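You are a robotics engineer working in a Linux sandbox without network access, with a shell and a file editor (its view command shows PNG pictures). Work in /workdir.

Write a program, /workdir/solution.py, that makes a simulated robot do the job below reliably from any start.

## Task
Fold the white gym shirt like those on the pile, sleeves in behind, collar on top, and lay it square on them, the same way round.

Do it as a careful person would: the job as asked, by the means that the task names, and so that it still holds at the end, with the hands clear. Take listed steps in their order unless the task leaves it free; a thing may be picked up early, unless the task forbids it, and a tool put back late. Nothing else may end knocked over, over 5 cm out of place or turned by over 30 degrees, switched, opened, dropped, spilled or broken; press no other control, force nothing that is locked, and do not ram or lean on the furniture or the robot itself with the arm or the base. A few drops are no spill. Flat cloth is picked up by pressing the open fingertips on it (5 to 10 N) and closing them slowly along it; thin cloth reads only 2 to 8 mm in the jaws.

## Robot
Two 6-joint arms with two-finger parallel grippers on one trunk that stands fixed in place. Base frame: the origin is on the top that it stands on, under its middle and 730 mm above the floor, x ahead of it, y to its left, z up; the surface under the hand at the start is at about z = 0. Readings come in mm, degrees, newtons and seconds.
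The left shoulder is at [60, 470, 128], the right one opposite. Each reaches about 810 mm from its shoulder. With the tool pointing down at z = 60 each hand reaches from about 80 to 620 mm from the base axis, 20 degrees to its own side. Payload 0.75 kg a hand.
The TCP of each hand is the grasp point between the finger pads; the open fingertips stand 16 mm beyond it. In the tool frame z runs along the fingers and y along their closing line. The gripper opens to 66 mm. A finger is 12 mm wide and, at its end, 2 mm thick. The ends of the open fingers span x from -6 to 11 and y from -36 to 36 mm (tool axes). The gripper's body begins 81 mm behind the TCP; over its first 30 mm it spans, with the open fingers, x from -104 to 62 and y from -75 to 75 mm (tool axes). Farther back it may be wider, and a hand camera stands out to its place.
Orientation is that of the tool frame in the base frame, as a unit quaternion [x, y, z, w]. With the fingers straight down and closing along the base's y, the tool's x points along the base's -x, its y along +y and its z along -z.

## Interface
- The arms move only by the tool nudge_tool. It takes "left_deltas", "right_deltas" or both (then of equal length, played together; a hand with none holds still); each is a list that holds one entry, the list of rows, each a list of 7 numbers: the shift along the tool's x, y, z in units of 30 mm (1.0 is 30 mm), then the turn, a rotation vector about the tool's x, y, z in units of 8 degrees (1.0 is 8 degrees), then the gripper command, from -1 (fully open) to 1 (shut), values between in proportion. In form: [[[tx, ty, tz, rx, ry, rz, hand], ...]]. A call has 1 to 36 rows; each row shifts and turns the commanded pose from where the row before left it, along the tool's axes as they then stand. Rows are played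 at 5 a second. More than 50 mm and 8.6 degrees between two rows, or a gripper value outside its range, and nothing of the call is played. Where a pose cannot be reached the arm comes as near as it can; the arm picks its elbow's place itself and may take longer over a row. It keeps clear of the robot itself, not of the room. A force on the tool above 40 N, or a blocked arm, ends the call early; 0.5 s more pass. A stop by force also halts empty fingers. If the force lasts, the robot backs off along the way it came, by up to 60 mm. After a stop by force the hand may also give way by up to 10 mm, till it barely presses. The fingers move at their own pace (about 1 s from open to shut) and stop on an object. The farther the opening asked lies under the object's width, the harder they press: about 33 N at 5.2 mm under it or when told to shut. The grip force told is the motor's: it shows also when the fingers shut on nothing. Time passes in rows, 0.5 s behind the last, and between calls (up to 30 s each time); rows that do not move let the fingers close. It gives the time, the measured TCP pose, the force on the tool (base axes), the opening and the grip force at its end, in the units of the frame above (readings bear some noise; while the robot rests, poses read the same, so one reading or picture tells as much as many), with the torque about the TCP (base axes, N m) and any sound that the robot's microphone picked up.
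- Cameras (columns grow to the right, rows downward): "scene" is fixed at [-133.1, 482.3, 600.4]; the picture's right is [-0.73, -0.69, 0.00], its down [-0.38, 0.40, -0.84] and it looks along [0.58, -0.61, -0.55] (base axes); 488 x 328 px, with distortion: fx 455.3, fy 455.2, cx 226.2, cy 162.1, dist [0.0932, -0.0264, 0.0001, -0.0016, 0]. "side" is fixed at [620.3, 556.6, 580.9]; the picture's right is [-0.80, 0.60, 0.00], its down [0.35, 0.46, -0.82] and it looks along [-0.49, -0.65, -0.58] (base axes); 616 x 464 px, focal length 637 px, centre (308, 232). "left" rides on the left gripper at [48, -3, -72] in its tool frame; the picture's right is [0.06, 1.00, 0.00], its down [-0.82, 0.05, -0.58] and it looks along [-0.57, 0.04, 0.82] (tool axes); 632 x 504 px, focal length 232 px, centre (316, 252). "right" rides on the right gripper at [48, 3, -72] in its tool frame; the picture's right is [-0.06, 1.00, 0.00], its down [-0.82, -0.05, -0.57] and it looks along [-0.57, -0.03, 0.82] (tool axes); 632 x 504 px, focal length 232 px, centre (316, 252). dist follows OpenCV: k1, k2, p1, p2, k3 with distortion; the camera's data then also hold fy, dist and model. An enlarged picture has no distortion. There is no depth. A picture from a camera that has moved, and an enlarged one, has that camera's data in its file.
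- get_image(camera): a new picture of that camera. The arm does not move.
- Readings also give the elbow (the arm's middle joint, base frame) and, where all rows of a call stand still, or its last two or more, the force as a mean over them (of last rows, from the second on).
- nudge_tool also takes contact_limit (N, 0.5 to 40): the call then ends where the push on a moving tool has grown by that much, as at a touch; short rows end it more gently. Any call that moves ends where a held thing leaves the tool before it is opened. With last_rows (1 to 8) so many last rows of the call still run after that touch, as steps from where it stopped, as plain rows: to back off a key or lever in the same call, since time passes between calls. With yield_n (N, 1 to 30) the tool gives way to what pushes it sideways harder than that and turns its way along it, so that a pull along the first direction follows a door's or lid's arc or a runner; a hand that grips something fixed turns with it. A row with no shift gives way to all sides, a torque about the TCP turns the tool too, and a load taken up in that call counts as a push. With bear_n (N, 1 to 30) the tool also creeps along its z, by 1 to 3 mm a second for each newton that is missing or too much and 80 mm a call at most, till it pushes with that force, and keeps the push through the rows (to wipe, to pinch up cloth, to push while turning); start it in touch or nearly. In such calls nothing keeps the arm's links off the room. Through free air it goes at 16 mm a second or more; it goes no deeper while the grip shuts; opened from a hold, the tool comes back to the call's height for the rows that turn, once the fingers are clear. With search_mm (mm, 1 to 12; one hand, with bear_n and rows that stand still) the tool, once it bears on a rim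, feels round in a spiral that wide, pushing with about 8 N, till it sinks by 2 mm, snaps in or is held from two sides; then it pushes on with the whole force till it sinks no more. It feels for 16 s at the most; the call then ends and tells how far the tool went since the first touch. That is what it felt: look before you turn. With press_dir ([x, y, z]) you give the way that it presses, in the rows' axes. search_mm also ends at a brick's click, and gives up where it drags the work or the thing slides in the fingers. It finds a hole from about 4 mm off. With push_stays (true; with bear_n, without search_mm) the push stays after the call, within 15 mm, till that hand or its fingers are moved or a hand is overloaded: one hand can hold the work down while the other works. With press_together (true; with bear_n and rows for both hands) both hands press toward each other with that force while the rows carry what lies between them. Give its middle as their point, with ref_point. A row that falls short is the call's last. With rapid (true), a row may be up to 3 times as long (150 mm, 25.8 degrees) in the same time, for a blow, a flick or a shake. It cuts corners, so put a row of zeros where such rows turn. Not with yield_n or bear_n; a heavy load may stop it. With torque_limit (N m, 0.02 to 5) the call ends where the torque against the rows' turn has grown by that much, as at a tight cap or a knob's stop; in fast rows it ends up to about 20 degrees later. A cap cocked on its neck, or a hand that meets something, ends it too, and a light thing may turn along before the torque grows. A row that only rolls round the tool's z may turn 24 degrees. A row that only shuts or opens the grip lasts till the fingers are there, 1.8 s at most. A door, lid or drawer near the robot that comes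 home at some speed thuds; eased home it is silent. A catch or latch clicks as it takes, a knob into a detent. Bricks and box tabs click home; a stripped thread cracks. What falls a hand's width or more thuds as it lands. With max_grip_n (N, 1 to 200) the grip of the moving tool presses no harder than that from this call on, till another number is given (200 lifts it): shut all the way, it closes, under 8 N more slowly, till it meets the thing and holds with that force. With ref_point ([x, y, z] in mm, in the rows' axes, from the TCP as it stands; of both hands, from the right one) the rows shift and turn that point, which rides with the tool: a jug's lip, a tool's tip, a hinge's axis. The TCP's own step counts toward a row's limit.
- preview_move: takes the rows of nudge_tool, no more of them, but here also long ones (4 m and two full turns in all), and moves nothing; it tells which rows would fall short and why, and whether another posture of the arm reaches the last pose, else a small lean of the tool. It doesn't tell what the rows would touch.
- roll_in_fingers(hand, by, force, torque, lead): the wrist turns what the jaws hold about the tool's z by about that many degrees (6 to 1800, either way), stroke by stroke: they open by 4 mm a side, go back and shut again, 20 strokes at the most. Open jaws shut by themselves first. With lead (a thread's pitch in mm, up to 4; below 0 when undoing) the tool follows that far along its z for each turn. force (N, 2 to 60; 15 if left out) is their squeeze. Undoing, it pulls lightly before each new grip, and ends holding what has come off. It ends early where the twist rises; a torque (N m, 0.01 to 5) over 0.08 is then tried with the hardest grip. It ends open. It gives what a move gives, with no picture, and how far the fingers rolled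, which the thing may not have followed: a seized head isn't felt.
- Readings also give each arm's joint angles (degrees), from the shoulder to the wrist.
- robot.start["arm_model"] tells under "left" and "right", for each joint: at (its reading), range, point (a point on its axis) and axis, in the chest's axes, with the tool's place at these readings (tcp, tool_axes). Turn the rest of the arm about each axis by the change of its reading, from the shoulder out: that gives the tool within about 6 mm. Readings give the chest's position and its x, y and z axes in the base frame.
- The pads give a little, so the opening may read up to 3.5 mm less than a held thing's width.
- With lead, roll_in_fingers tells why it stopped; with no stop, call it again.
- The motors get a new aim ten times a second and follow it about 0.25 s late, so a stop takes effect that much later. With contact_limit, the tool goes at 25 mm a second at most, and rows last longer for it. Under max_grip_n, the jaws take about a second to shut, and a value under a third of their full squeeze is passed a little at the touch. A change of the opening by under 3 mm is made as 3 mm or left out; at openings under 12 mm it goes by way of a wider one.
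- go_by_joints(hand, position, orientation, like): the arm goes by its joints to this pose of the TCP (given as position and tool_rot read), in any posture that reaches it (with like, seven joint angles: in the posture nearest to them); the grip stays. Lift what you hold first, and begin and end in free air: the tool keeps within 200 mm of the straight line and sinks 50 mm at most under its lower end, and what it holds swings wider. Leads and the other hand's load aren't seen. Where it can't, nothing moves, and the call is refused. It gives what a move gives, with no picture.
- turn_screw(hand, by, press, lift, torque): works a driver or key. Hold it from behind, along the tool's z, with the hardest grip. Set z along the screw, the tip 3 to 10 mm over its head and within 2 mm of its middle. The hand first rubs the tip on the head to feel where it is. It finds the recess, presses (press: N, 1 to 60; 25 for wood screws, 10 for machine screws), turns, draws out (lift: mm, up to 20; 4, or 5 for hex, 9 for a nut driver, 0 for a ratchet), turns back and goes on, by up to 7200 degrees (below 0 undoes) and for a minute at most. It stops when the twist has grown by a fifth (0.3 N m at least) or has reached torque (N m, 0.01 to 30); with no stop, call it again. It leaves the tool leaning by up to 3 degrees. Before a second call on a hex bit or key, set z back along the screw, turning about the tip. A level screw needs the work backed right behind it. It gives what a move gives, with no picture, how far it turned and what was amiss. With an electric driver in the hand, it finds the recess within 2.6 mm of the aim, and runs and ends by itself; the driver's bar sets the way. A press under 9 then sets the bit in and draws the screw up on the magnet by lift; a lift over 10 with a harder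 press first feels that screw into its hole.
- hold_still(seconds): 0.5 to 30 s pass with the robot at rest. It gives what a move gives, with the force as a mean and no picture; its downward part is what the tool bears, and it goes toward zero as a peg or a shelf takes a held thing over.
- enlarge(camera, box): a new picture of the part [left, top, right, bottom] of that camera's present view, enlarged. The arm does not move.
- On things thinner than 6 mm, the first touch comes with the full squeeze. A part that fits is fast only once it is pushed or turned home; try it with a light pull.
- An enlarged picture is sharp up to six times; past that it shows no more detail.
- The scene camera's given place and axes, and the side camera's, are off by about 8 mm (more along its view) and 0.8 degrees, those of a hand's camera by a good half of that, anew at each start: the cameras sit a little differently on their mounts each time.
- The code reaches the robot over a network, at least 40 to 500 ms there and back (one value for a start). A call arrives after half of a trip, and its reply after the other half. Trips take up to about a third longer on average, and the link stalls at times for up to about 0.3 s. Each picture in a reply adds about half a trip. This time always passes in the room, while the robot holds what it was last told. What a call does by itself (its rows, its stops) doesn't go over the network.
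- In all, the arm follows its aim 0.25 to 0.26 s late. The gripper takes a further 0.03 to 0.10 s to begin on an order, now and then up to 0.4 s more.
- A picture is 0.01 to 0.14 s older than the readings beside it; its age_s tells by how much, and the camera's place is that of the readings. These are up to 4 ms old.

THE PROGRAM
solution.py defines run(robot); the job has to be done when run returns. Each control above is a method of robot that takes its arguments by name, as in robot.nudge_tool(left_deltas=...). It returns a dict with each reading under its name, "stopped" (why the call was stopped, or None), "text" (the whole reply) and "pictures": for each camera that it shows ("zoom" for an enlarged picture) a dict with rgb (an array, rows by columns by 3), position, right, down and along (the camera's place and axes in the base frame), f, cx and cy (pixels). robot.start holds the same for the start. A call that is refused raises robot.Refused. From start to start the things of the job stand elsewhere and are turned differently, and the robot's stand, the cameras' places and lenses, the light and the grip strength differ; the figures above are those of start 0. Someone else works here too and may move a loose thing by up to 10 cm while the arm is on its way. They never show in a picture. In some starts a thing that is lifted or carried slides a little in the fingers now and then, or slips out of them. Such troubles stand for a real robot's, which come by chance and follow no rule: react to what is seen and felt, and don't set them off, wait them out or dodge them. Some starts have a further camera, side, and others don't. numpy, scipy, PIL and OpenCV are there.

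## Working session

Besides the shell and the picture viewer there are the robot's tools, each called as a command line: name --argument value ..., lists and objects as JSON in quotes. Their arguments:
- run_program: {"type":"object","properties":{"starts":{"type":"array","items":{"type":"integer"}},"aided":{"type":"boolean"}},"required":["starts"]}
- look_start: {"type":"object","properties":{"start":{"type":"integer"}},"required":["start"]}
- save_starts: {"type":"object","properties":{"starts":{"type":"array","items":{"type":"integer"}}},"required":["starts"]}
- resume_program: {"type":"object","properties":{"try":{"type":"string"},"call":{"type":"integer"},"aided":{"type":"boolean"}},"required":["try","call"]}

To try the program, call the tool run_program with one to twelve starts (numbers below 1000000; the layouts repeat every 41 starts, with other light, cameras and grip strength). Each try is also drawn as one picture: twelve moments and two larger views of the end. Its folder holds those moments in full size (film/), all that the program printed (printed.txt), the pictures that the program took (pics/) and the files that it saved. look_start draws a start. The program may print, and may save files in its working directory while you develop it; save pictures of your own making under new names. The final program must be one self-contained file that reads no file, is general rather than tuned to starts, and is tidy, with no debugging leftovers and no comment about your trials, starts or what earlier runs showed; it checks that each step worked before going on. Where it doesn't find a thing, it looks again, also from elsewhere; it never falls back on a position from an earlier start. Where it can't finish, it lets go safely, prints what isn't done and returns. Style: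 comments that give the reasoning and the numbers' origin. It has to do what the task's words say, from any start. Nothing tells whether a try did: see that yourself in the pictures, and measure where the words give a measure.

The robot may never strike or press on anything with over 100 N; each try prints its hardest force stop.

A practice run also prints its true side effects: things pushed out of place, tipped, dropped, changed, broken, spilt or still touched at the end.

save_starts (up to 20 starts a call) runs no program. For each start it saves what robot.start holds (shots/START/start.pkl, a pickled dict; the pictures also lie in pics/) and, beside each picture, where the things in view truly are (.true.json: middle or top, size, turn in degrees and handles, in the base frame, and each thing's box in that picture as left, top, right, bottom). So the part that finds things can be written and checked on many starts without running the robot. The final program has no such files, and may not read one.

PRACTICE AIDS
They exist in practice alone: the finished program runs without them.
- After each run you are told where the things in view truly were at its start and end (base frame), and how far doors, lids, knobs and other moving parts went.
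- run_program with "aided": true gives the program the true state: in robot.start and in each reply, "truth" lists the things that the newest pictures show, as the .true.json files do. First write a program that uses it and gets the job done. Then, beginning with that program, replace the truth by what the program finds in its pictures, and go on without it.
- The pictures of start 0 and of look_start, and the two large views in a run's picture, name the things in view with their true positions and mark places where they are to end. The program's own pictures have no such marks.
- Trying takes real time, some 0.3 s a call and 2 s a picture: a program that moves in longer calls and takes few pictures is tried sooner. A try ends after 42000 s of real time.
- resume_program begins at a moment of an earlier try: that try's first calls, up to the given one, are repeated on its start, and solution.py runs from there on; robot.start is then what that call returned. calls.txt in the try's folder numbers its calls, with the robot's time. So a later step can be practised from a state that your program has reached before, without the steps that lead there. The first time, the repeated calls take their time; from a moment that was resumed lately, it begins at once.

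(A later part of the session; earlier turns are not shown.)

View /workdir/v/show.png

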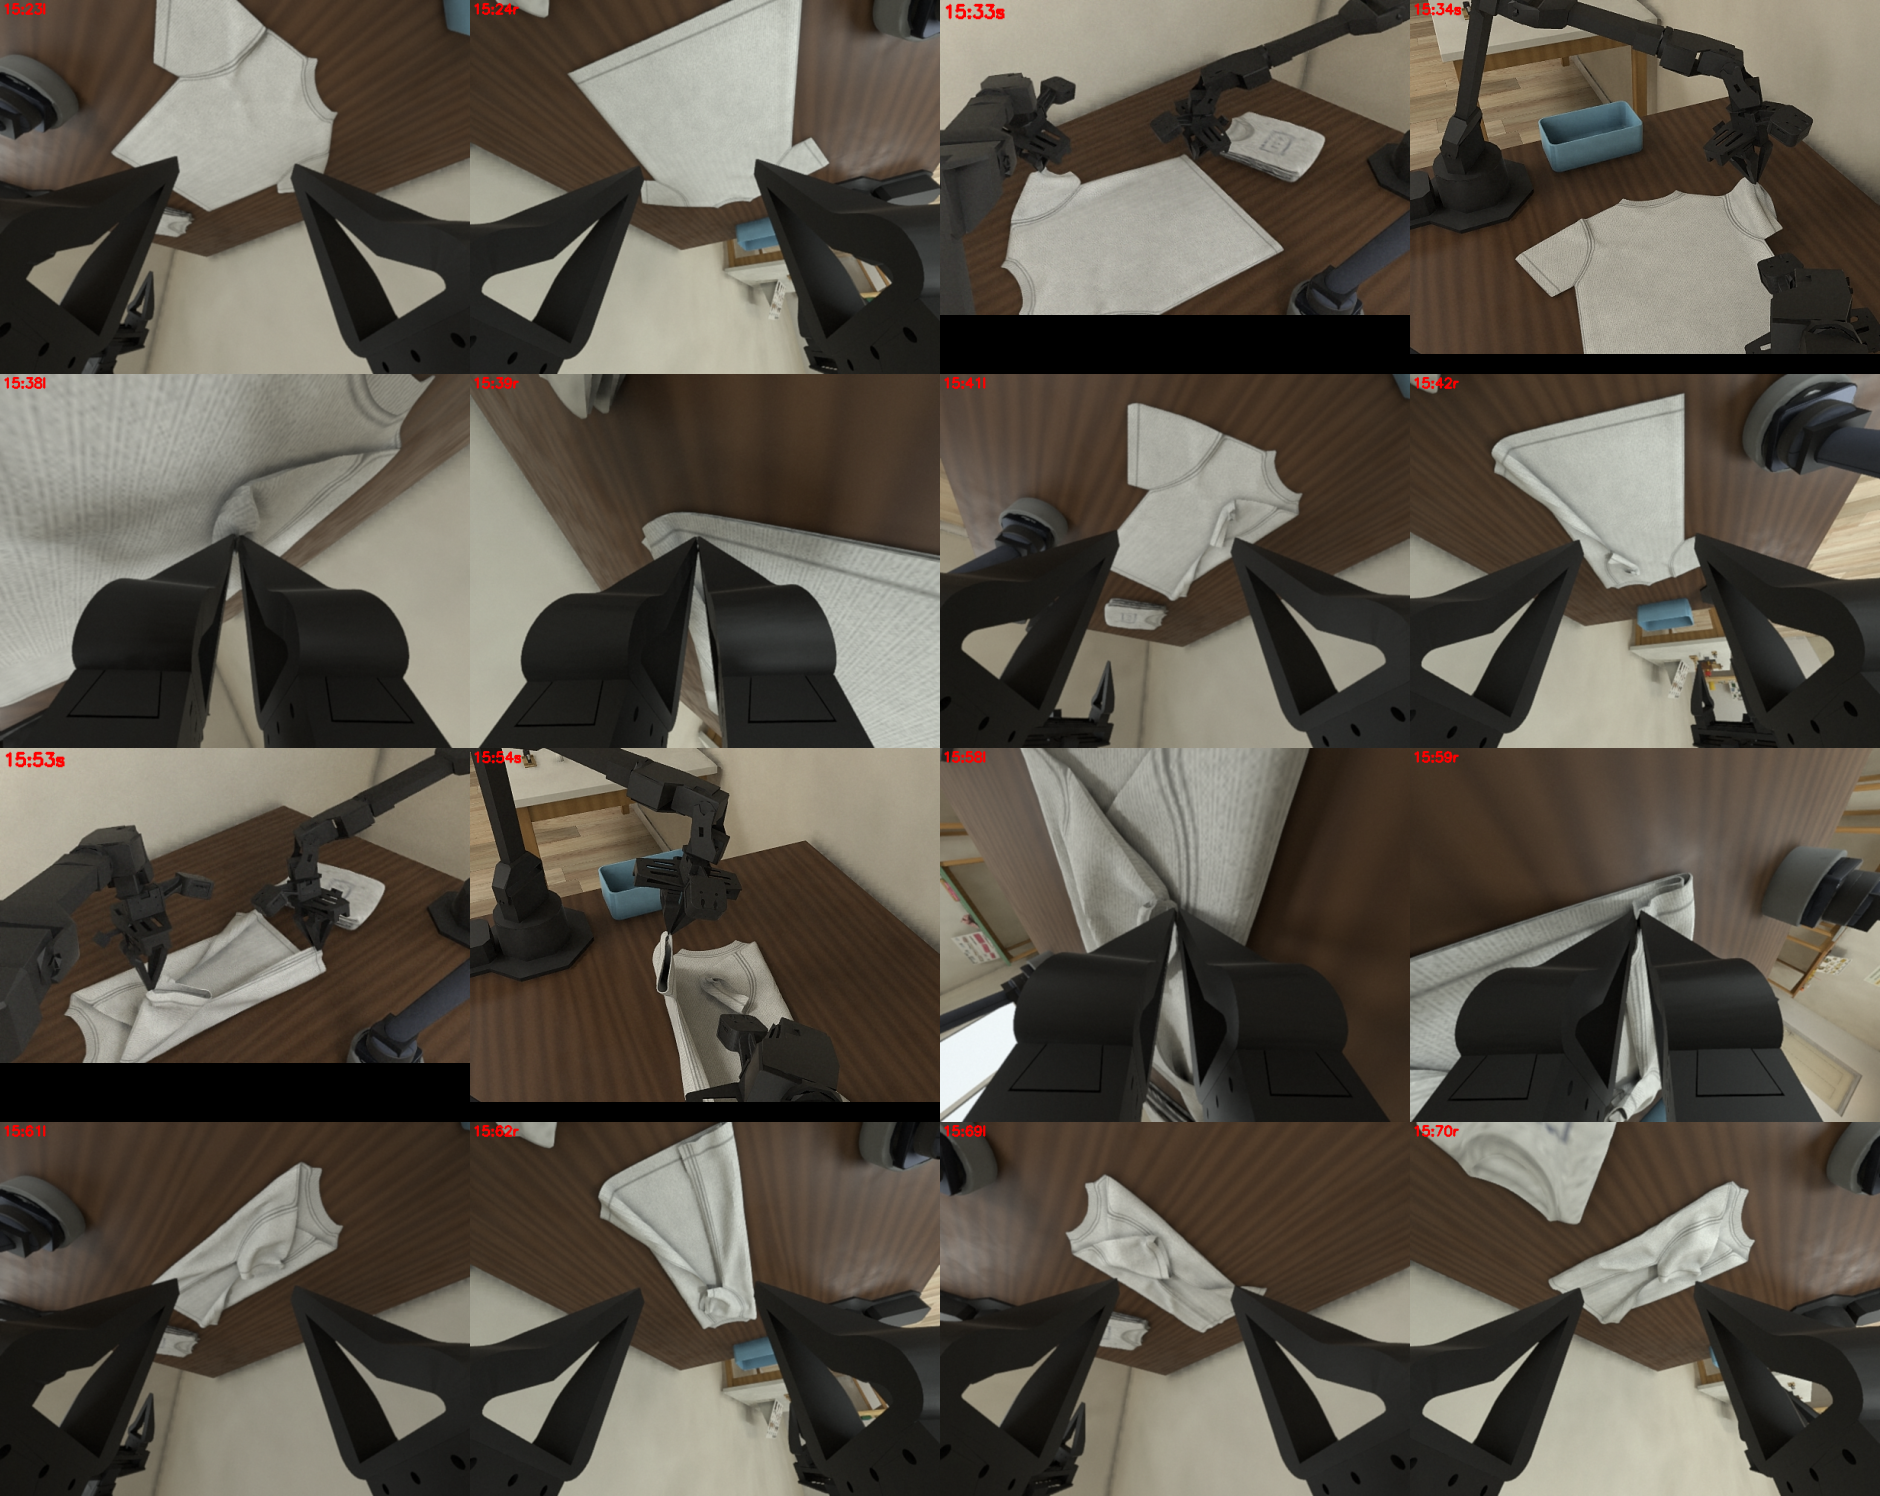

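```bash
cd /workdir && ls && cat p1_core.py
```

```text
build.py
dev.py
dl.py
e1.py
e2.py
e3.py
e4.py
geo0.py
geo1.py
geo2.py
geo3.py
geo4.py
geo5.py
lib0.py
lib1.py
lib2.py
mk.sh
mock.py
mont.py
p1_core.py
p2_vision.py
p3_plan.py
p4_job.py
pics
runs
shots
show.py
solution.py
start0
sv.py
t1.py
t2.py
t3.py
t4.py
tools_overview.py
v
variants.py
"""Fold the gym shirt like those on the pile and lay it on them.

Lengths are in mm and angles in degrees, in the base frame. A garment's own
frame has u from the middle of the hem toward the collar and v to the left of it.
"""
from itertools import product

import cv2
import numpy as np
from scipy import ndimage
from scipy.spatial.transform import Rotation

HANDS = ("left", "right")
UP = np.array([0.0, 0.0, 1.0])

# Figures from the robot's description.
TIP = 16.0                      # the fingertips stand this far beyond the TCP
OPEN = 66.0                     # full opening of the jaws
ROW_MM, ROW_DEG = 30.0, 8.0     # units of a row
MAX_MM, MAX_DEG = 48.0, 8.3     # just under the 50 mm and 8.6 degrees allowed per row
MAX_ROWS = 36
# Points of the gripper's body in tool axes from the fingertips: the spans that are given for its
# first 30 mm (the jaws' rail along y, a bracket either way along x), and the wrist behind it.
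BODY = np.array([(x, side * y, z) for x, y in ((-104, 35), (-45, 75), (45, 75), (62, 30))
                 for side in (-1, 0, 1) for z in (-97, -127)]
                + [(x, y, -216) for x in (-45, 45) for y in (-45, 45)], float)

TRAVEL_Z = 110.0                # fingertips cross the table this high, over baskets and piles


class Trouble(Exception):
    """A step did not work and cannot be put right."""


# ---------------------------------------------------------------- geometry

def rot(axis, degrees):
    """Rotation matrix about an axis."""
    return cv2.Rodrigues(np.asarray(axis, float) * np.radians(degrees))[0]


def rot_y(degrees):
    c, s = np.cos(np.radians(degrees)), np.sin(np.radians(degrees))
    return np.array([[c, 0, s], [0, 1, 0], [-s, 0, c]])


def rot_z(degrees):
    c, s = np.cos(np.radians(degrees)), np.sin(np.radians(degrees))
    return np.array([[c, -s, 0], [s, c, 0], [0, 0, 1]])


def turn_vector(matrix):
    """Rotation vector in degrees."""
    return Rotation.from_matrix(matrix).as_rotvec(degrees=True)


def heading(degrees):
    return np.array([np.cos(np.radians(degrees)), np.sin(np.radians(degrees))])


def bearing(vector):
    return float(np.degrees(np.arctan2(vector[1], vector[0])))


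def wrap(degrees):
    return (degrees + 180.0) % 360.0 - 180.0


def at_height(xy, z):
    return np.array([xy[0], xy[1], z], float)


def tool(yaw, lean=0.0):
    """Tool axes with the hand camera looking toward yaw and the fingers leaning that way.

    The jaws close across yaw, so both fingertips stand at the same height."""
    return rot_z(yaw) @ rot_y(180.0 - lean)


def tipped(axes, toward, degrees):
    """Tool axes tipped so that fingers that pointed down point toward a bearing."""
    return rot(at_height(heading(toward - 90.0), 0), degrees) @ axes


def place(pose, points):
    """Points (u, v) of a garment lying at pose (x, y, turn), in the base frame."""
    return np.asarray(points, float) @ rot_z(pose[2])[:2, :2].T + np.asarray(pose[:2])


def unplace(pose, points):
    """Points of the base frame in the frame of a garment."""
    return (np.asarray(points, float) - np.asarray(pose[:2])) @ rot_z(pose[2])[:2, :2]


def along_outline(polygon, step):
    """Evenly spread points on a closed polygon."""
    closed = np.vstack([polygon, polygon[:1]])
    run = np.r_[0, np.cumsum(np.linalg.norm(np.diff(closed, axis=0), axis=1))]
    s = np.arange(0, run[-1], step)
    return np.c_[np.interp(s, run, closed[:, 0]), np.interp(s, run, closed[:, 1])]


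# ---------------------------------------------------------------- the arms

class Arm:
    """One arm: its kinematics, the errors of its readings and what it was last told.

    Angles are kept as (azimuth, upper arm from upright, elbow bend, forearm roll, wrist bend,
    tool roll). A pose is (fingertip middle, tool axes)."""

    def __init__(self, name, start):
        self.name = name
        model = start["arm_model"][name]
        points = np.array(model["point"], float)
        self.shoulder = points[1] + np.array(start["chest position"])
        self.upper = np.linalg.norm(points[3] - points[1])
        self.fore = np.linalg.norm(points[5] - points[3])
        self.hand = np.linalg.norm(np.array(model["tcp"]) - points[5]) + TIP
        # The upper arm is cranked, so its line differs from the shoulder's reading by a fixed angle.
        line = points[3] - points[1]
        crank = np.degrees(np.arcsin(np.hypot(*line[:2]) / self.upper))
        crank = crank * np.sign(line[:2] @ (points[5] - points[1])[:2]) - model["at"][1]
        ranges = np.array(model["range"], float)[[0, 1, 3, 4, 5, 6]]
        self.ranges = ranges + np.array([0, crank, -crank, 0, 0, 0])[:, None]
        self.errors = np.zeros(12)      # six joint zeros, then shift and turn of the camera's mount
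        self.read(start)
        picture = start["pictures"][name]
        tip, axes = self.reading
        self.mount = (axes.T @ (picture["position"] - tip),
                      axes.T @ np.c_[picture["right"], picture["down"], picture["along"]])
        self.command = self.reading
        self.opening = OPEN
        self.unsure = False             # whether the robot changed the command by itself

    def read(self, reply):
        axes = Rotation.from_quat(reply[self.name + "_tool_rot"]).as_matrix()
        self.reading = (np.array(reply[self.name + "_position"]) + TIP * axes[:, 2], axes)
        self.width = reply[self.name + "_grip_width"]

    def angles(self, tip, axes):
        wrist = tip - self.hand * axes[:, 2] - self.shoulder
        a, b = self.upper, self.fore
        d = min(np.linalg.norm(wrist), a + b - 1e-6)
        slope = np.degrees(np.arctan2(np.hypot(wrist[0], wrist[1]), wrist[2]))
        upper = slope - np.degrees(np.arccos(np.clip((a * a + d * d - b * b) / (2 * a * d), -1, 1)))
        fore = slope + np.degrees(np.arccos(np.clip((b * b + d * d - a * a) / (2 * b * d), -1, 1)))
        m = (rot_z(bearing(wrist)) @ rot_y(fore)).T @ axes
        return np.array([bearing(wrist), upper, fore - upper, bearing(m[:2, 2]),
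                         np.degrees(np.arccos(np.clip(m[2, 2], -1, 1))), bearing((-m[2, 0], m[2, 1]))])

    def links(self, q):
        """Elbow, wrist and pose at these angles."""
        swing = rot_z(q[0])
        fore = swing @ rot_y(q[1] + q[2])
        axes = fore @ rot_z(q[3]) @ rot_y(q[4]) @ rot_z(q[5])
        elbow = self.shoulder + self.upper * (swing @ rot_y(q[1]))[:, 2]
        wrist = elbow + self.fore * fore[:, 2]
        return elbow, wrist, (wrist + self.hand * axes[:, 2], axes)

    def shifted(self, pose, change):
        return self.links(self.angles(*pose) + change)[2]

    @property
    def pose(self):
        """Where the fingertips truly are."""
        return self.shifted(self.reading, self.errors[:6])

    @property
    def aim(self):
        """Where the fingertips were last told to be."""
        return self.shifted(self.command, self.errors[:6])

    def camera(self, pose, errors=None):
        """Place and axes of the hand's camera when the tool truly has this pose."""
        errors = self.errors if errors is None else errors
        tip, axes = pose
        return (tip + axes @ (self.mount[0] + errors[6:9]),
                axes @ cv2.Rodrigues(np.radians(errors[9:]))[0] @ self.mount[1])

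    def slack(self, tip, axes):
        """How far, in degrees, the nearest joint is from trouble; below 0 the pose is avoided.

        An elbow within 20 degrees of straight and a wrist within 15 are trouble too: there small
        steps of the tool need large steps of the joints."""
        q = self.angles(tip, axes) - self.errors[:6]
        stretch = np.linalg.norm(tip - self.hand * axes[:, 2] - self.shoulder) - self.upper - self.fore
        return min((q - self.ranges[:, 0]).min() - 3, (self.ranges[:, 1] - q).min() - 3,
                   q[2] - 20 - max(stretch, 0), 150 - q[2], q[4] - 15)

    def spine(self, pose):
        """Points along the forearm and the hand, for keeping the two arms apart."""
        elbow, wrist, _ = self.links(self.angles(*pose))
        return np.vstack([np.linspace(elbow, wrist, 5), np.linspace(wrist, pose[0] - 100 * pose[1][:, 2], 3)])


def between(a, b, share):
    """The step (fingertips, axes, opening) that lies a share of the way from a to b."""
    turn = cv2.Rodrigues(np.radians(turn_vector(a[1].T @ b[1])) * share)[0]
    return a[0] + (b[0] - a[0]) * share, a[1] @ turn, a[2] + (b[2] - a[2]) * share


def rows_needed(a, b, mm=MAX_MM):
    return max(1, int(np.ceil(max(np.linalg.norm(b[0] - a[0]) / mm,
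                                  np.linalg.norm(turn_vector(a[1].T @ b[1])) / MAX_DEG))))


def line(a, b, rows):
    """Evenly spaced steps from a (left out) to b."""
    return [between(a, b, k / rows) for k in range(1, rows + 1)]


class Rig:
    """Moves the two arms along tracks of steps (fingertips, axes, opening), in true coordinates."""

    def __init__(self, robot):
        self.robot = robot
        self.arms = {name: Arm(name, robot.start) for name in HANDS}

    def step(self, hand):
        """The step that a hand was last told."""
        return (*self.arms[hand].aim, self.arms[hand].opening)

    def play(self, tracks, **options):
        """Plays the tracks together; returns whether they ran to their end."""
        count = max(map(len, tracks.values()))
        told = {h: [(*self.arms[h].command, self.arms[h].opening)] for h in tracks}
        for k in range(count):
            goals = {}
            for h, track in tracks.items():
                tip, axes, opening = track[min(k, len(track) - 1)]
                goals[h] = (*self.arms[h].shifted((tip, axes), -self.arms[h].errors[:6]), opening)
            rows = max(rows_needed(told[h][-1], goals[h]) for h in tracks)
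            for h in tracks:
                told[h] += line(told[h][-1], goals[h], rows)
        count = max(map(len, told.values())) - 1
        return all(self._call({h: steps[k:k + MAX_ROWS + 1] for h, steps in told.items()}, options)
                   for k in range(0, count, MAX_ROWS))

    def _call(self, told, options):
        deltas = {h + "_deltas": [[
            [*map(float, a[1].T @ (b[0] - TIP * b[1][:, 2] - a[0] + TIP * a[1][:, 2]) / ROW_MM),
             *map(float, turn_vector(a[1].T @ b[1]) / ROW_DEG), float(np.clip(1 - 2 * b[2] / OPEN, -1, 1))]
            for a, b in zip(steps, steps[1:])]] for h, steps in told.items()}
        reply = self.robot.nudge_tool(**deltas, **options)
        whole = not reply["stopped"] and "out of reach" not in reply["text"]
        for h, arm in self.arms.items():
            arm.read(reply)
            if h not in told:
                continue
            tip, axes, arm.opening = told[h][-1]
            if not whole:
                arm.command, arm.unsure = arm.reading, True
            elif "bear_n" in options:
                # Pressing moves the command by an amount that is not told.
                arm.command, arm.unsure = (arm.reading[0], axes), True
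            else:
                # At rest in free air the tool lies within some mm of its command, so the reading
                # tells what the command is: mostly so after a press, else just a little.
                trust = 0.8 if arm.unsure else 0.15
                arm.command = between((tip, axes, 0), (*arm.reading, 0), trust)[:2]
                arm.unsure = False
        return whole

    def route(self, hand, start, goal, height):
        """Corners of a way to goal: up, across by the joints (which is always in reach), down."""
        arm = self.arms[hand]

        def raised(step):
            tip = at_height(step[0], max(step[0][2], height))
            while tip[2] > step[0][2] + 5 and arm.slack(tip, step[1]) < -5:
                tip[2] -= 5
            return tip, step[1], step[2]

        a, b = raised(start), raised(goal)
        qa, qb = arm.angles(*a[:2]), arm.angles(*b[:2])
        corners = [start, a]
        for share in np.linspace(0, 1, 13)[1:]:
            tip, axes = arm.links(qa + (qb - qa) * share)[2]
            floor = a[0][2] + (b[0][2] - a[0][2]) * share
            corners.append((at_height(tip, max(tip[2], min(floor, height))), axes, goal[2]))
        return corners + [goal]

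    def travel(self, goals, height=TRAVEL_Z, first=None):
        """Takes the hands to their goals through free air, after the tracks in first."""
        first = {h: (first or {}).get(h, [self.step(h)]) for h in goals}
        lead = max(map(len, first.values()))
        routes = {h: self.route(h, first[h][-1], goal, height) for h, goal in goals.items()}
        cost = {h: np.cumsum([0] + [max(np.linalg.norm(b[0] - a[0]) / MAX_MM, 1e-3,
                                        np.linalg.norm(turn_vector(a[1].T @ b[1])) / MAX_DEG)
                                    for a, b in zip(r, r[1:])]) for h, r in routes.items()}
        rows = int(np.ceil(1.08 * max(c[-1] for c in cost.values()))) + 1
        tracks = {}
        for h, corners in routes.items():
            marks = np.interp(np.linspace(0, cost[h][-1], rows + 1)[1:], cost[h], np.arange(len(corners)))
            index = np.minimum(marks.astype(int), len(corners) - 2)
            tracks[h] = (first[h] + first[h][-1:] * (lead - len(first[h]))
                         + [between(corners[i], corners[i + 1], m - i) for i, m in zip(index, marks)])[lead == 1:]
        return self.play(tracks)
```

```bash
cd /workdir && cat p2_vision.py
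```

```text
# ---------------------------------------------------------------- pictures

# The plan view covers all that the arms can reach: x0, y0, cell size, cells along x and y.
PLAN_X, PLAN_Y, CELL, PLAN_SHAPE = -60.0, -720.0, 4.0, (225, 360)
PLAN_POINTS = np.stack(np.meshgrid(PLAN_X + CELL * np.arange(PLAN_SHAPE[0]),
                                   PLAN_Y + CELL * np.arange(PLAN_SHAPE[1]), indexing="ij"), -1)
CLOTH_Z = 2.0       # half the thickness of a shirt lying flat


def cell_of(points):
    index = np.round((np.asarray(points)[..., :2] - (PLAN_X, PLAN_Y)) / CELL).astype(int)
    return np.clip(index[..., 0], 0, PLAN_SHAPE[0] - 1), np.clip(index[..., 1], 0, PLAN_SHAPE[1] - 1)


def plan_mask(polygon):
    mask = np.zeros(PLAN_SHAPE, np.uint8)
    corners = (polygon - (PLAN_X, PLAN_Y))[:, ::-1] / CELL
    return cv2.fillPoly(mask, [np.round(corners * 16).astype(np.int32)], 1, shift=4) > 0


class View:
    """A hand camera's picture, sorted into white cloth, brown table top and the rest."""

    def __init__(self, picture, arm):
        self.arm = arm
        self.f, self.centre = picture["f"], np.array([picture["cx"], picture["cy"]])
        axes = np.c_[picture["right"], picture["down"], picture["along"]] @ arm.mount[1].T
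        axes = Rotation.from_matrix(axes).as_matrix()
        self.angles = arm.angles(picture["position"] - axes @ arm.mount[0], axes)
        self._sort(picture["rgb"].astype(np.float32))

    def camera(self, errors=None):
        errors = self.arm.errors if errors is None else errors
        return self.arm.camera(self.arm.links(self.angles + errors[:6])[2], errors)

    def pixels(self, points):
        """Columns and rows of base frame points; far off the picture for those behind it."""
        position, axes = self.camera()
        local = (points - position) @ axes
        return np.where(local[..., 2:] > 1, self.f * local[..., :2] / np.maximum(local[..., 2:], 1)
                        + self.centre - 0.5, -1e4).astype(np.float32)

    def sample(self, image, points):
        where = self.pixels(points)
        return cv2.remap(image.astype(np.float32), where[..., 0], where[..., 1], cv2.INTER_LINEAR)

    def plan(self, image, z):
        """An image of this view as it falls on the level z."""
        return self.sample(image, np.dstack([PLAN_POINTS, np.full(PLAN_SHAPE, z)]))

    def shows(self, points, z):
        """Which points on the level z are in the picture, not hidden and near enough to be sharp."""
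        points = np.c_[points, np.full(len(points), z)]
        near = np.linalg.norm(points - self.camera()[0], axis=1) < 2.5 * self.f
        return near & (self.sample(self.clear, points[None])[0] > 0.9)

    def _sort(self, rgb):
        # Exposure and colour cast differ, so all is judged against the cloth's own white: the
        # brightest part of what lies well within the arms' reach, which leaves out walls and floor.
        smooth = cv2.GaussianBlur(rgb, (0, 0), 1.0) + 3.0
        reach = at_height((0, 0), 0) + np.dstack([PLAN_POINTS[35:165:2, 65:295:2], np.zeros((65, 115))])
        seen = self.sample(smooth, reach).reshape(-1, 3)
        seen = seen[seen[:, 0] > 0]
        if len(seen) < 50:
            seen = smooth.reshape(-1, 3)
        least = seen.min(1)
        white = np.median(seen[least >= 0.8 * np.percentile(least, 99)], axis=0)
        self.light = smooth[..., 2] / white[2]
        warmth = smooth[..., 0] / white[0] / self.light
        # Against that white the wood has 1.5 to 2 times as much red as blue, the black robot and
        # shaded cloth about as much; the robot stays under a third of the brightness.
        self.cloth = (self.light > 0.45) & (warmth > 0.8) & (warmth < 1.2)
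        self.table = ndimage.binary_opening((warmth > 1.27) & (self.light < 0.5)
                                            & (smooth[..., 0] > 0.13 * white[0]), np.ones((3, 3)))
        self.clear = ndimage.binary_erosion(ndimage.binary_closing(self.cloth | self.table, iterations=3),
                                            iterations=7)
        # Glare turns the wood grey or white but never blue or green: that is some other thing.
        green = smooth[..., 1] / white[1] / (self.light * (1 + warmth) / 2)
        self.thing = ndimage.binary_opening(((warmth < 0.75) | (np.abs(green - 1) > 0.3))
                                            & (smooth / white > 0.2).any(2), np.ones((3, 3)))
        self._trace(cv2.GaussianBlur(rgb[..., 2], (0, 0), 0.7))

    def _trace(self, blue):
        """Finds, to a part of a pixel, the edges where cloth ends on bare table."""
        mask = self.cloth.astype(np.uint8)
        outlines = cv2.findContours(mask, cv2.RETR_EXTERNAL, cv2.CHAIN_APPROX_NONE)[0]
        points = np.vstack([np.zeros((0, 2), int)] + [c[::3, 0] for c in outlines if len(c) > 40])
        slope = np.gradient(cv2.GaussianBlur(mask.astype(np.float32), (0, 0), 2.0))
        out = -np.c_[slope[1][points[:, 1], points[:, 0]], slope[0][points[:, 1], points[:, 0]]]
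        out /= np.linalg.norm(out, axis=1, keepdims=True) + 1e-9

        def across(image, offsets):
            where = points[:, None] + offsets[None, :, None] * out[:, None]
            return ndimage.map_coordinates(image, [where[..., 1], where[..., 0]], order=1)

        offsets = np.arange(-3.0, 4.1, 0.5)
        profile = across(blue, offsets)
        low, high = profile[:, -3:].mean(1, keepdims=True), profile[:, :3].mean(1, keepdims=True)
        edge = offsets[0] - 0.25 + 0.5 * np.clip((profile - low) / np.maximum(high - low, 1), 0, 1).sum(1)
        good = (across(self.table.astype(np.float32), np.array([4.0, 6.0])).min(1) > 0.5) & (high > 1.5 * low)[:, 0]
        pixels = (points + edge[:, None] * out)[good] + 0.5
        self.rays = np.c_[(pixels - self.centre) / self.f, np.ones(len(pixels))]
        self.outward = np.c_[out[good] / self.f, np.zeros(len(pixels))]

    def edge_points(self, z, errors=None, rays=None):
        """The edges as they fall on the level z, and the mm that a pixel spans there."""
        position, axes = self.camera(errors)
        way = (self.rays if rays is None else rays) @ axes.T
        depth = (z - position[2]) / np.minimum(way[:, 2], -0.05)
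        return position[:2] + way[:, :2] * depth[:, None], depth * np.linalg.norm(way, axis=1) / self.f


def votes(views, z):
    """Per cell of the plan, how many views show cloth and how many bare table on the level z."""
    return (sum(view.plan(view.cloth, z) for view in views), sum(view.plan(view.table, z) for view in views))


def search(views, polygon, z, turns, near=None, radius=0.0, without=None):
    """The pose at which an outline best covers cloth with bare table round it, and that share."""
    cloth, table = votes(views, z)
    evidence = ((cloth - table) / np.maximum(cloth + table, 1)).astype(np.float32)
    if without is not None:
        evidence[without] = 0
    evidence = cv2.resize(evidence, None, fx=0.5, fy=0.5, interpolation=cv2.INTER_AREA)
    middle = (polygon.min(0) + polygon.max(0)) / 2
    half = int(np.linalg.norm(polygon - middle, axis=1).max() / (2 * CELL)) + 5
    padded = cv2.copyMakeBorder(evidence, half, half, half, half, cv2.BORDER_CONSTANT)
    where = PLAN_POINTS[:2 * evidence.shape[0]:2, :2 * evidence.shape[1]:2] + CELL / 2
    best = (-np.inf, None)
    for turn in turns:
        inside = np.zeros((2 * half + 1,) * 2, np.uint8)
        corners = place((0, 0, turn), polygon - middle)[:, ::-1] / (2 * CELL) + half
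        cv2.fillPoly(inside, [np.round(corners).astype(np.int32)], 1)
        pattern = 2.0 * inside - cv2.dilate(inside, np.ones((9, 9), np.uint8))
        score = cv2.matchTemplate(padded, pattern.astype(np.float32), cv2.TM_CCORR) / np.abs(pattern).sum()
        if near is not None:
            score[np.linalg.norm(where - near, axis=2) > radius] = -np.inf
        peak = np.unravel_index(score.argmax(), score.shape)
        if score[peak] > best[0]:
            best = (float(score[peak]), np.array([*place((*where[peak], turn), -middle), turn]))
    return best[1], best[0]


def fit_outline(views, outline, guess, spread, z, gates=(30, 20, 12, 8, 5, 5), calibrate=False):
    """Least squares of the edges in the views against outline(values), a polygon on the level z.

    The values are held to their guess by spread. With calibrate, the errors of the arms are
    found along with them. Returns the values and the share of the outline in view that edges
    bear out."""
    arms = list(dict.fromkeys(view.arm for view in views)) if calibrate else []
    size = len(guess)
    x = np.concatenate([guess] + [arm.errors for arm in arms]).astype(float)
    centre = np.r_[guess, np.zeros(12 * len(arms))]
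    spread = np.concatenate([spread] + [ARM_SPREAD] * len(arms))

    def errors(x, view):
        return x[size + 12 * arms.index(view.arm):][:12] if arms else None

    def sides(x):
        corners = outline(x[:size])
        run = np.roll(corners, -1, axis=0) - corners
        length = np.maximum(np.linalg.norm(run, axis=1), 1e-6)
        area = np.sum(corners[:, 0] * run[:, 1] - corners[:, 1] * run[:, 0])
        return corners, run, length, np.sign(area) * run[:, ::-1] * (1, -1) / length[:, None]

    for gate in gates:
        corners, run, length, normal = sides(x)
        matched = []
        for view in views:
            points, scale = view.edge_points(z, errors(x, view))
            out = view.edge_points(z, errors(x, view), view.rays + view.outward)[0] - points
            off = points[:, None] - corners
            off -= np.clip((off * run).sum(2) / length ** 2, 0, 1)[..., None] * run
            # An edge only matches a side that faces the same way.
            distance = np.linalg.norm(off, axis=2) + 1e3 * ((out @ normal.T <= 0) | (length < 1))
            keep = (distance.min(1) < 2 * gate) & (scale < 6)
            matched.append((view, view.rays[keep], distance.argmin(1)[keep], scale[keep]))
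        side = np.concatenate([m[2] for m in matched])
        scale = np.concatenate([m[3] for m in matched])

        def edges(x):
            return np.vstack([view.edge_points(z, errors(x, view), rays)[0] for view, rays, _, _ in matched])

        def misfit(x, points):
            corners, _, _, normal = sides(x)
            return ((points - corners[side]) * normal[side]).sum(1)

        points = edges(x)
        miss = misfit(x, points)
        slope = np.column_stack([(misfit(x + d, points if k < size else edges(x + d)) - miss) / 0.01
                                 for k, d in enumerate(0.01 * np.eye(len(x)))])
        # Neighbouring edge points share their errors, so each counts as good to 2 px and 2 mm only.
        weight = np.clip(1 - (miss / (2 * gate)) ** 2, 0, 1) ** 2 / (4 * scale ** 2 + 4)
        x = x - np.linalg.solve(slope.T @ (weight[:, None] * slope) + np.diag(spread ** -2.0),
                                slope.T @ (weight * miss) + (x - centre) / spread ** 2)
    for k, arm in enumerate(arms):
        arm.errors = x[size + 12 * k:][:12]
    points = edges(x)
    rim = along_outline(outline(x[:size]), 10.0)
    shown = sum(view.shows(rim, z) for view in views) > 0
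    if not len(points) or shown.sum() < 10:
        return x[:size], 0.0
    return x[:size], float(np.mean(np.linalg.norm(rim[shown, None] - points, axis=2).min(1) < 1.5 * gates[-1]))


# How far the joints' zeros (degrees) and the camera's mount (mm, degrees) may be off: the wrist
# carries the 2 to 6 degrees that the robot's description gives, the large joints its few mm.
ARM_SPREAD = np.array([0.9, 0.5, 0.5, 2.2, 1.6, 1.9, 4.0, 4.0, 4.0, 0.4, 0.4, 0.4])

# The left half of a child's T-shirt, as a first guess that the pictures correct.
HEM, ARMPIT, CUFF_LOW, CUFF_HIGH, SHOULDER, NECK, COLLAR_TIP, NAPE_SIDE, NAPE = range(9)
T_SHIRT = np.array([(0, 166), (262, 166), (247, 204), (341, 263), (400, 162),
                    (438, 68), (451, 53), (438, 29), (435, 0)], float)


def mirrored(half):
    return np.vstack([half, half[-2::-1] * (1, -1)])


def survey_shirt(views):
    """Finds the open shirt's pose and outline, and the errors of both arms along with them."""
    pose, cover = search(views, mirrored(T_SHIRT), CLOTH_Z, np.arange(-180, 180, 8))
    if cover < 0.3:
        return None
    # First the shirt keeps its shape while the cameras come into line; then its corners go free,
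    # but for the hem's u and the nape's v, which define its frame.
    pose, _ = fit_outline(views, lambda p: place(p, mirrored(T_SHIRT)), pose, np.array([200.0, 200, 60]),
                          CLOTH_Z, (45, 35, 25, 15, 8), calibrate=True)
    spread = np.full(T_SHIRT.size, 6.0)
    spread[[0, -1]] = 1e-3
    values, borne = fit_outline(views, lambda p: place(p[:3], mirrored(p[3:].reshape(-1, 2))),
                                np.r_[pose, T_SHIRT.ravel()], np.r_[200, 200, 60, spread],
                                CLOTH_Z, (8, 5, 4, 3), calibrate=True)
    return (values[:3], values[3:].reshape(-1, 2)) if borne > 0.6 else None



def folded_outline(half, sides=(None, None), end=(0.0, 0.0)):
    """What is left of the shirt's outline after folding.

    sides holds, for its left and right, None or the fold's distances from the middle at hem and
    shoulder; end holds the u at which each side begins."""
    parts = []
    for side, first in zip(sides, end):
        if side is None:
            parts.append(half)
            continue
        last = np.interp(side[1], half[[NECK, SHOULDER], 1], half[[NECK, SHOULDER], 0])
        parts.append(np.vstack([(first, np.interp(first, (0, last), side)), (last, side[1]), half[NECK:]]))
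    return np.vstack([parts[0], parts[1][-2::-1] * (1, -1)])


def pile_outline(half, length, width):
    """A shirt folded to this size, about its middle."""
    top = half[COLLAR_TIP, 0]
    return folded_outline(half, [(width / 2,) * 2] * 2, (top - length,) * 2) - (top - length / 2, 0)


PILE_TOP = 42.0         # two folded shirts of eight to twelve layers each
PILE_RIM = 34.0         # the rounded rim of the upper one, which makes the pile's outline


def find_pile(views, half, near, radius, size=None, without=None):
    """The pose (middle, turn toward the collar) and the size of the pile's top shirt, or None."""
    # Unless it is known, a shirt folded in half and to a little over half its width is looked for.
    guess = (half[COLLAR_TIP, 0] / 2, 1.1 * half[HEM, 1]) if size is None else size
    pose, cover = search(views, pile_outline(half, *guess), PILE_RIM, np.arange(0, 180, 6), near, radius, without)
    if cover < 0.3:
        return None
    # The neck's ribbing and opening make the collar's end the darker one.
    patch = np.stack(np.meshgrid(np.linspace(0.25, 0.37, 6) * guess[0], np.linspace(-30, 30, 12)), -1)
    darker = 0.0
    for view in views:
        ends = [np.dstack([place(pose, way * patch), np.full(patch.shape[:2], PILE_TOP)]) for way in (1, -1)]
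        if min(view.sample(view.cloth, end).mean() for end in ends) > 0.7:
            darker += view.sample(view.light, ends[1]).mean() - view.sample(view.light, ends[0]).mean()
    pose[2] = wrap(pose[2] + (0 if darker > 0 else 180))
    give = 10.0 if size is None else 0.1
    values, borne = fit_outline(views, lambda p: place(p, pile_outline(half, *p[3:])), np.r_[pose, guess],
                                np.array([50, 50, 20, give, give]), PILE_RIM, (16, 10, 6, 5))
    return (values[:3], values[3:]) if borne > 0.4 else None


class Table:
    """Where the table's top is free, and how high all else has to be passed."""

    # The post at the origin and the two arms' feet, with their radii as the pictures show them.
    POST, FOOT = 55.0, 110.0
    THING = 80.0        # pictures from above give no heights: other things count as high as a basket
    TALL = 600.0        # the post, and what lies past the table's edges, which may be a wall

    def __init__(self, views, shoulders):
        wood = votes(views, 0.0)[1] > 0.5
        labels, count = ndimage.label(ndimage.binary_opening(wood, np.ones((5, 5))))
        largest = labels == 1 + np.argmax(np.bincount(labels.ravel(), minlength=count + 2)[1:])
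        corners = np.vstack([PLAN_POINTS[largest]] + [(PLAN_X, s[1]) for s in shoulders])
        self.top = plan_mask(cv2.convexHull(corners.astype(np.float32))[:, 0])
        self.fixed = np.where(self.top, 0.0, self.TALL)
        self.fixed[ndimage.binary_opening((sum(view.plan(view.thing, 0.0) for view in views) > 0.5) & ~wood,
                                          np.ones((3, 3)))] = self.THING
        self.fixed[np.linalg.norm(PLAN_POINTS, axis=2) < self.POST] = self.TALL
        for shoulder in shoulders:
            self.fixed[np.linalg.norm(PLAN_POINTS - shoulder[:2], axis=2) < self.FOOT] = self.THING
        self.set_pile(None)

    def set_pile(self, polygon):
        self.height = self.fixed if polygon is None else np.where(plan_mask(polygon), PILE_TOP, self.fixed)
        free = self.height == 0
        self.distance = CELL * (ndimage.distance_transform_edt(free) - ndimage.distance_transform_edt(~free))
        self.height = ndimage.maximum_filter(self.height, 7)

    def room(self, points):
        """Distance to the nearest obstacle; below 0 inside one."""
        return self.distance[cell_of(points)]

    def headroom(self, tip, axes):
        """How far the gripper's body stays over the table and what stands on it."""
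        body = tip + BODY @ axes.T
        return (body[:, 2] - self.height[cell_of(body)]).min()
```

```bash
cd /workdir && cat p3_plan.py
```

```text
# ---------------------------------------------------------------- planning

MARGIN = 25.0           # cloth is kept this far from other things where there is room
FRONT = 85.0            # and this far ahead of the post and the arms' feet
UPRIGHT_REACH = 555.0   # up to this far from its shoulder a hand works upright with the elbow well bent
ABOVE = 65.0            # from this far over a pinch the hand's camera checks the cloth


def backed(step, distance):
    """The step with the hand drawn back along its fingers."""
    return step[0] - distance * step[1][:, 2], step[1], step[2]


def beyond(value, limit, scale):
    """A cost that is 0 up to the limit and 1 a scale further on."""
    return (np.maximum(value - limit, 0) / scale) ** 2


def plan_spot(table, polygon, turn, needs):
    """The pose near this turn at which a garment lies clear of all else and handy for the arms.

    Each need (point of the garment, point of the base frame, least, most) bounds a distance."""
    origins = PLAN_POINTS[40:190:2, 120:260:2].reshape(-1, 2)
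    rim = along_outline(polygon, 25.0)
    best = (np.inf, None)
    for extra in np.arange(-30, 31, 5):
        turned = (0, 0, turn + extra)
        room = table.room(origins[:, None] + place(turned, rim)).min(1)
        cost = (extra / 10) ** 2 + beyond(-room, -MARGIN, 15) + beyond(-room, -MARGIN / 2, 3)
        cost += beyond(-(origins[:, 0] + place(turned, rim)[:, 0].min()), -FRONT, 10)
        for point, centre, least, most in needs:
            distance = np.linalg.norm(origins + place(turned, point) - centre[:2], axis=1)
            cost = cost + beyond(distance, most, 30) + beyond(-distance, -least, 20)
        best = min(best, (cost.min(), (*origins[cost.argmin()], turn + extra)))
    return np.array(best[1])


def plan_path(table, polygon, start, goal):
    """Poses from start to goal, a row apart, on a curve that takes the garment round obstacles."""
    middle = (polygon.min(0) + polygon.max(0)) / 2
    rim = along_outline(polygon, 25.0) - middle
    a, b, turn = place(start, middle), place(goal, middle), wrap(goal[2] - start[2])
    bulges = np.stack(np.meshgrid(*[np.arange(-120, 121, 20.0)] * 2), -1).reshape(-1, 2)

    def poses(shares, bulge, delay):
        return (a + (b - a) * shares[:, None] + 4 * (shares * (1 - shares))[:, None] * bulge[..., None, :],
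                start[2] + turn * (shares - delay * shares * (1 - shares)))

    options = []
    for delay in (0.0, -0.8, 0.8):
        middles, turns = poses(np.linspace(0, 1, 21), bulges, delay)
        rims = np.array([place((0, 0, t), rim) for t in turns])
        cost = beyond(-table.room(middles[:, :, None] + rims).min(2), -MARGIN, 8).mean(1)
        cost += (np.linalg.norm(bulges, axis=1) / 150) ** 2 + 0.1 * abs(delay)
        options.append((cost.min(), cost.argmin(), delay))
    _, index, delay = min(options)
    # At 4 degrees and 18 mm a row the cloth is dragged at about 0.1 m/s, too slowly to billow.
    rows = int(np.clip(max(abs(turn) / 4, (np.linalg.norm(b - a) + np.linalg.norm(bulges[index])) / 18), 4, 30))
    middles, turns = poses(np.linspace(0, 1, rows + 1), bulges[index], delay)
    return [np.array([*place((*m, t), -middle), t]) for m, t in zip(middles, turns)]


def plan_contacts(arms, path, spots):
    """The two spots by which the hands drag a garment: far apart, about its middle, in easy reach."""
    ways = np.array([place(pose, spots) for pose in path])
    cost = {}
    for hand, arm in arms.items():
        distance = np.linalg.norm(ways - arm.shoulder[:2], axis=2)
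        cost[hand] = (beyond(distance.max(0), UPRIGHT_REACH, 50) + beyond(-distance.min(0), -240, 20)
                      + beyond(-np.linalg.norm(ways, axis=2).min(0), -170, 15))
    apart = ways[:, :, None] - ways[:, None]
    pairs = (cost["left"][:, None] + cost["right"] + beyond(-np.linalg.norm(apart[0], axis=2), -340, 40)
             + beyond(-apart[..., 1].min(0), -60, 40)
             + beyond(np.linalg.norm((spots[:, None] + spots) / 2 - spots.mean(0), axis=2), 0, 50))
    left, right = np.unravel_index(pairs.argmin(), pairs.shape)
    return {"left": spots[left], "right": spots[right]}


def drag_track(arm, path, spot, opening):
    """Steps that keep the fingertips on a spot of the garment and turn with it.

    Beyond its upright reach the hand leans outward; each degree gains it 3.4 mm."""
    points = np.array([place(pose, spot) for pose in path])
    out = points - arm.shoulder[:2]
    turns = np.array([pose[2] for pose in path])
    yaws = turns + np.mean([bearing(o) for o in out] - turns)
    leans = np.clip((np.linalg.norm(out, axis=1) - UPRIGHT_REACH) / 3.4, 0, 40)
    return [(at_height(p, CLOTH_Z), tipped(tool(yaw), bearing(o), lean), opening)
            for p, o, yaw, lean in zip(points, out, yaws, leans)]


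def hand_gap(a, b):
    """The gap between the bodies of the two grippers, along the line from one to the other."""
    way = (b[0] - a[0]) / np.linalg.norm(b[0] - a[0])
    return (b[0] @ way + (BODY @ b[1].T @ way).min()) - (a[0] @ way + (BODY @ a[1].T @ way).max())


def strain(arm, table, steps):
    """A cost for coming near the joints' limits or near obstacles on these steps."""
    return (beyond(-min(arm.slack(*step[:2]) for step in steps), -6, 2)
            + beyond(-min(table.headroom(*step[:2]) for step in steps), -20, 5))


def plan_hands(arms, table, outward, roll, track):
    """For each hand the steps of a fold whose pinch closes about along the bearing outward.

    track(hand, axes, roll) gives the steps for a way of holding the hand; the way is chosen that
    is nearest to upright, square and fully rolled while all steps are in reach and clear."""
    options = {hand: [] for hand in arms}
    for hand, arm in arms.items():
        for side, skew, lean, share in product((90, -90), (0, -15, 15, -30, 30), (0, 10, 20, 28, 35), (1, 0.5, 0)):
            yaw = outward + side + skew
            steps = track(hand, tool(yaw, lean), share * roll, 4)
            away = abs(wrap(yaw - bearing(steps[0][0] - arm.shoulder)))
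            if away < 140:
                steps = [backed(steps[0], ABOVE), *steps, backed(steps[-1], 45)]
                cost = strain(arm, table, steps) + (skew / 20) ** 2 + (lean / 25) ** 2 + 4 * (1 - share)
                options[hand].append((cost + beyond(away, 90, 60), (tool(yaw, lean), share * roll), steps))
        options[hand] = sorted(options[hand], key=lambda option: option[0])[:20]
    left, right = min(product(options["left"], options["right"]), key=lambda pair: (
        pair[0][0] + pair[1][0] + beyond(-min(map(hand_gap, pair[0][2], pair[1][2])), -10, 6)))
    return {"left": left[1], "right": right[1]}


def fold_track(grip, axes, outward, span, rise, roll, low, rows):
    """Steps that turn a pinched edge over like a page, to land span further in.

    The arc is a half circle of the given rise, slackened on the way up, where a taut flap would
    drag the rest along. The fingers roll to point back at the fold, so the pinched bit lies flat."""
    steps = []
    for share in np.linspace(0, 1, rows + 1):
        angle = np.pi * share
        radius = 1 - P['slack'] * max(np.sin(2 * angle), 0) - P['slack2'] * max(-np.sin(2 * angle), 0)
        tip = at_height(grip - heading(outward) * span / 2 * (1 - radius * np.cos(angle)),
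                        CLOTH_Z + (low - CLOTH_Z) * share + rise * radius * np.sin(angle))
        steps.append((tip, tipped(axes, outward, roll * share), 0.0))
    return steps


def view_step(arm, centre, swing=0.0, height=250.0):
    """Where a hand looks at a point of the table from its own side, over its fingers.

    The camera sees freely from 12 degrees behind the fingers' line to 34 ahead of it."""
    out = np.asarray(centre[:2]) - arm.shoulder[:2]
    yaw = bearing(out) + swing
    back = np.clip(np.linalg.norm(out) - 230, 60, 190)
    while True:
        tip = at_height(centre - back * heading(yaw), height)
        lean = np.clip(np.degrees(np.arctan2(back + 60, height + 80)) - 20, 0, 35)
        if arm.slack(tip, tool(yaw, lean)) > 3 or back > 400:
            return tip, tool(yaw, lean), OPEN
        back += 15
```

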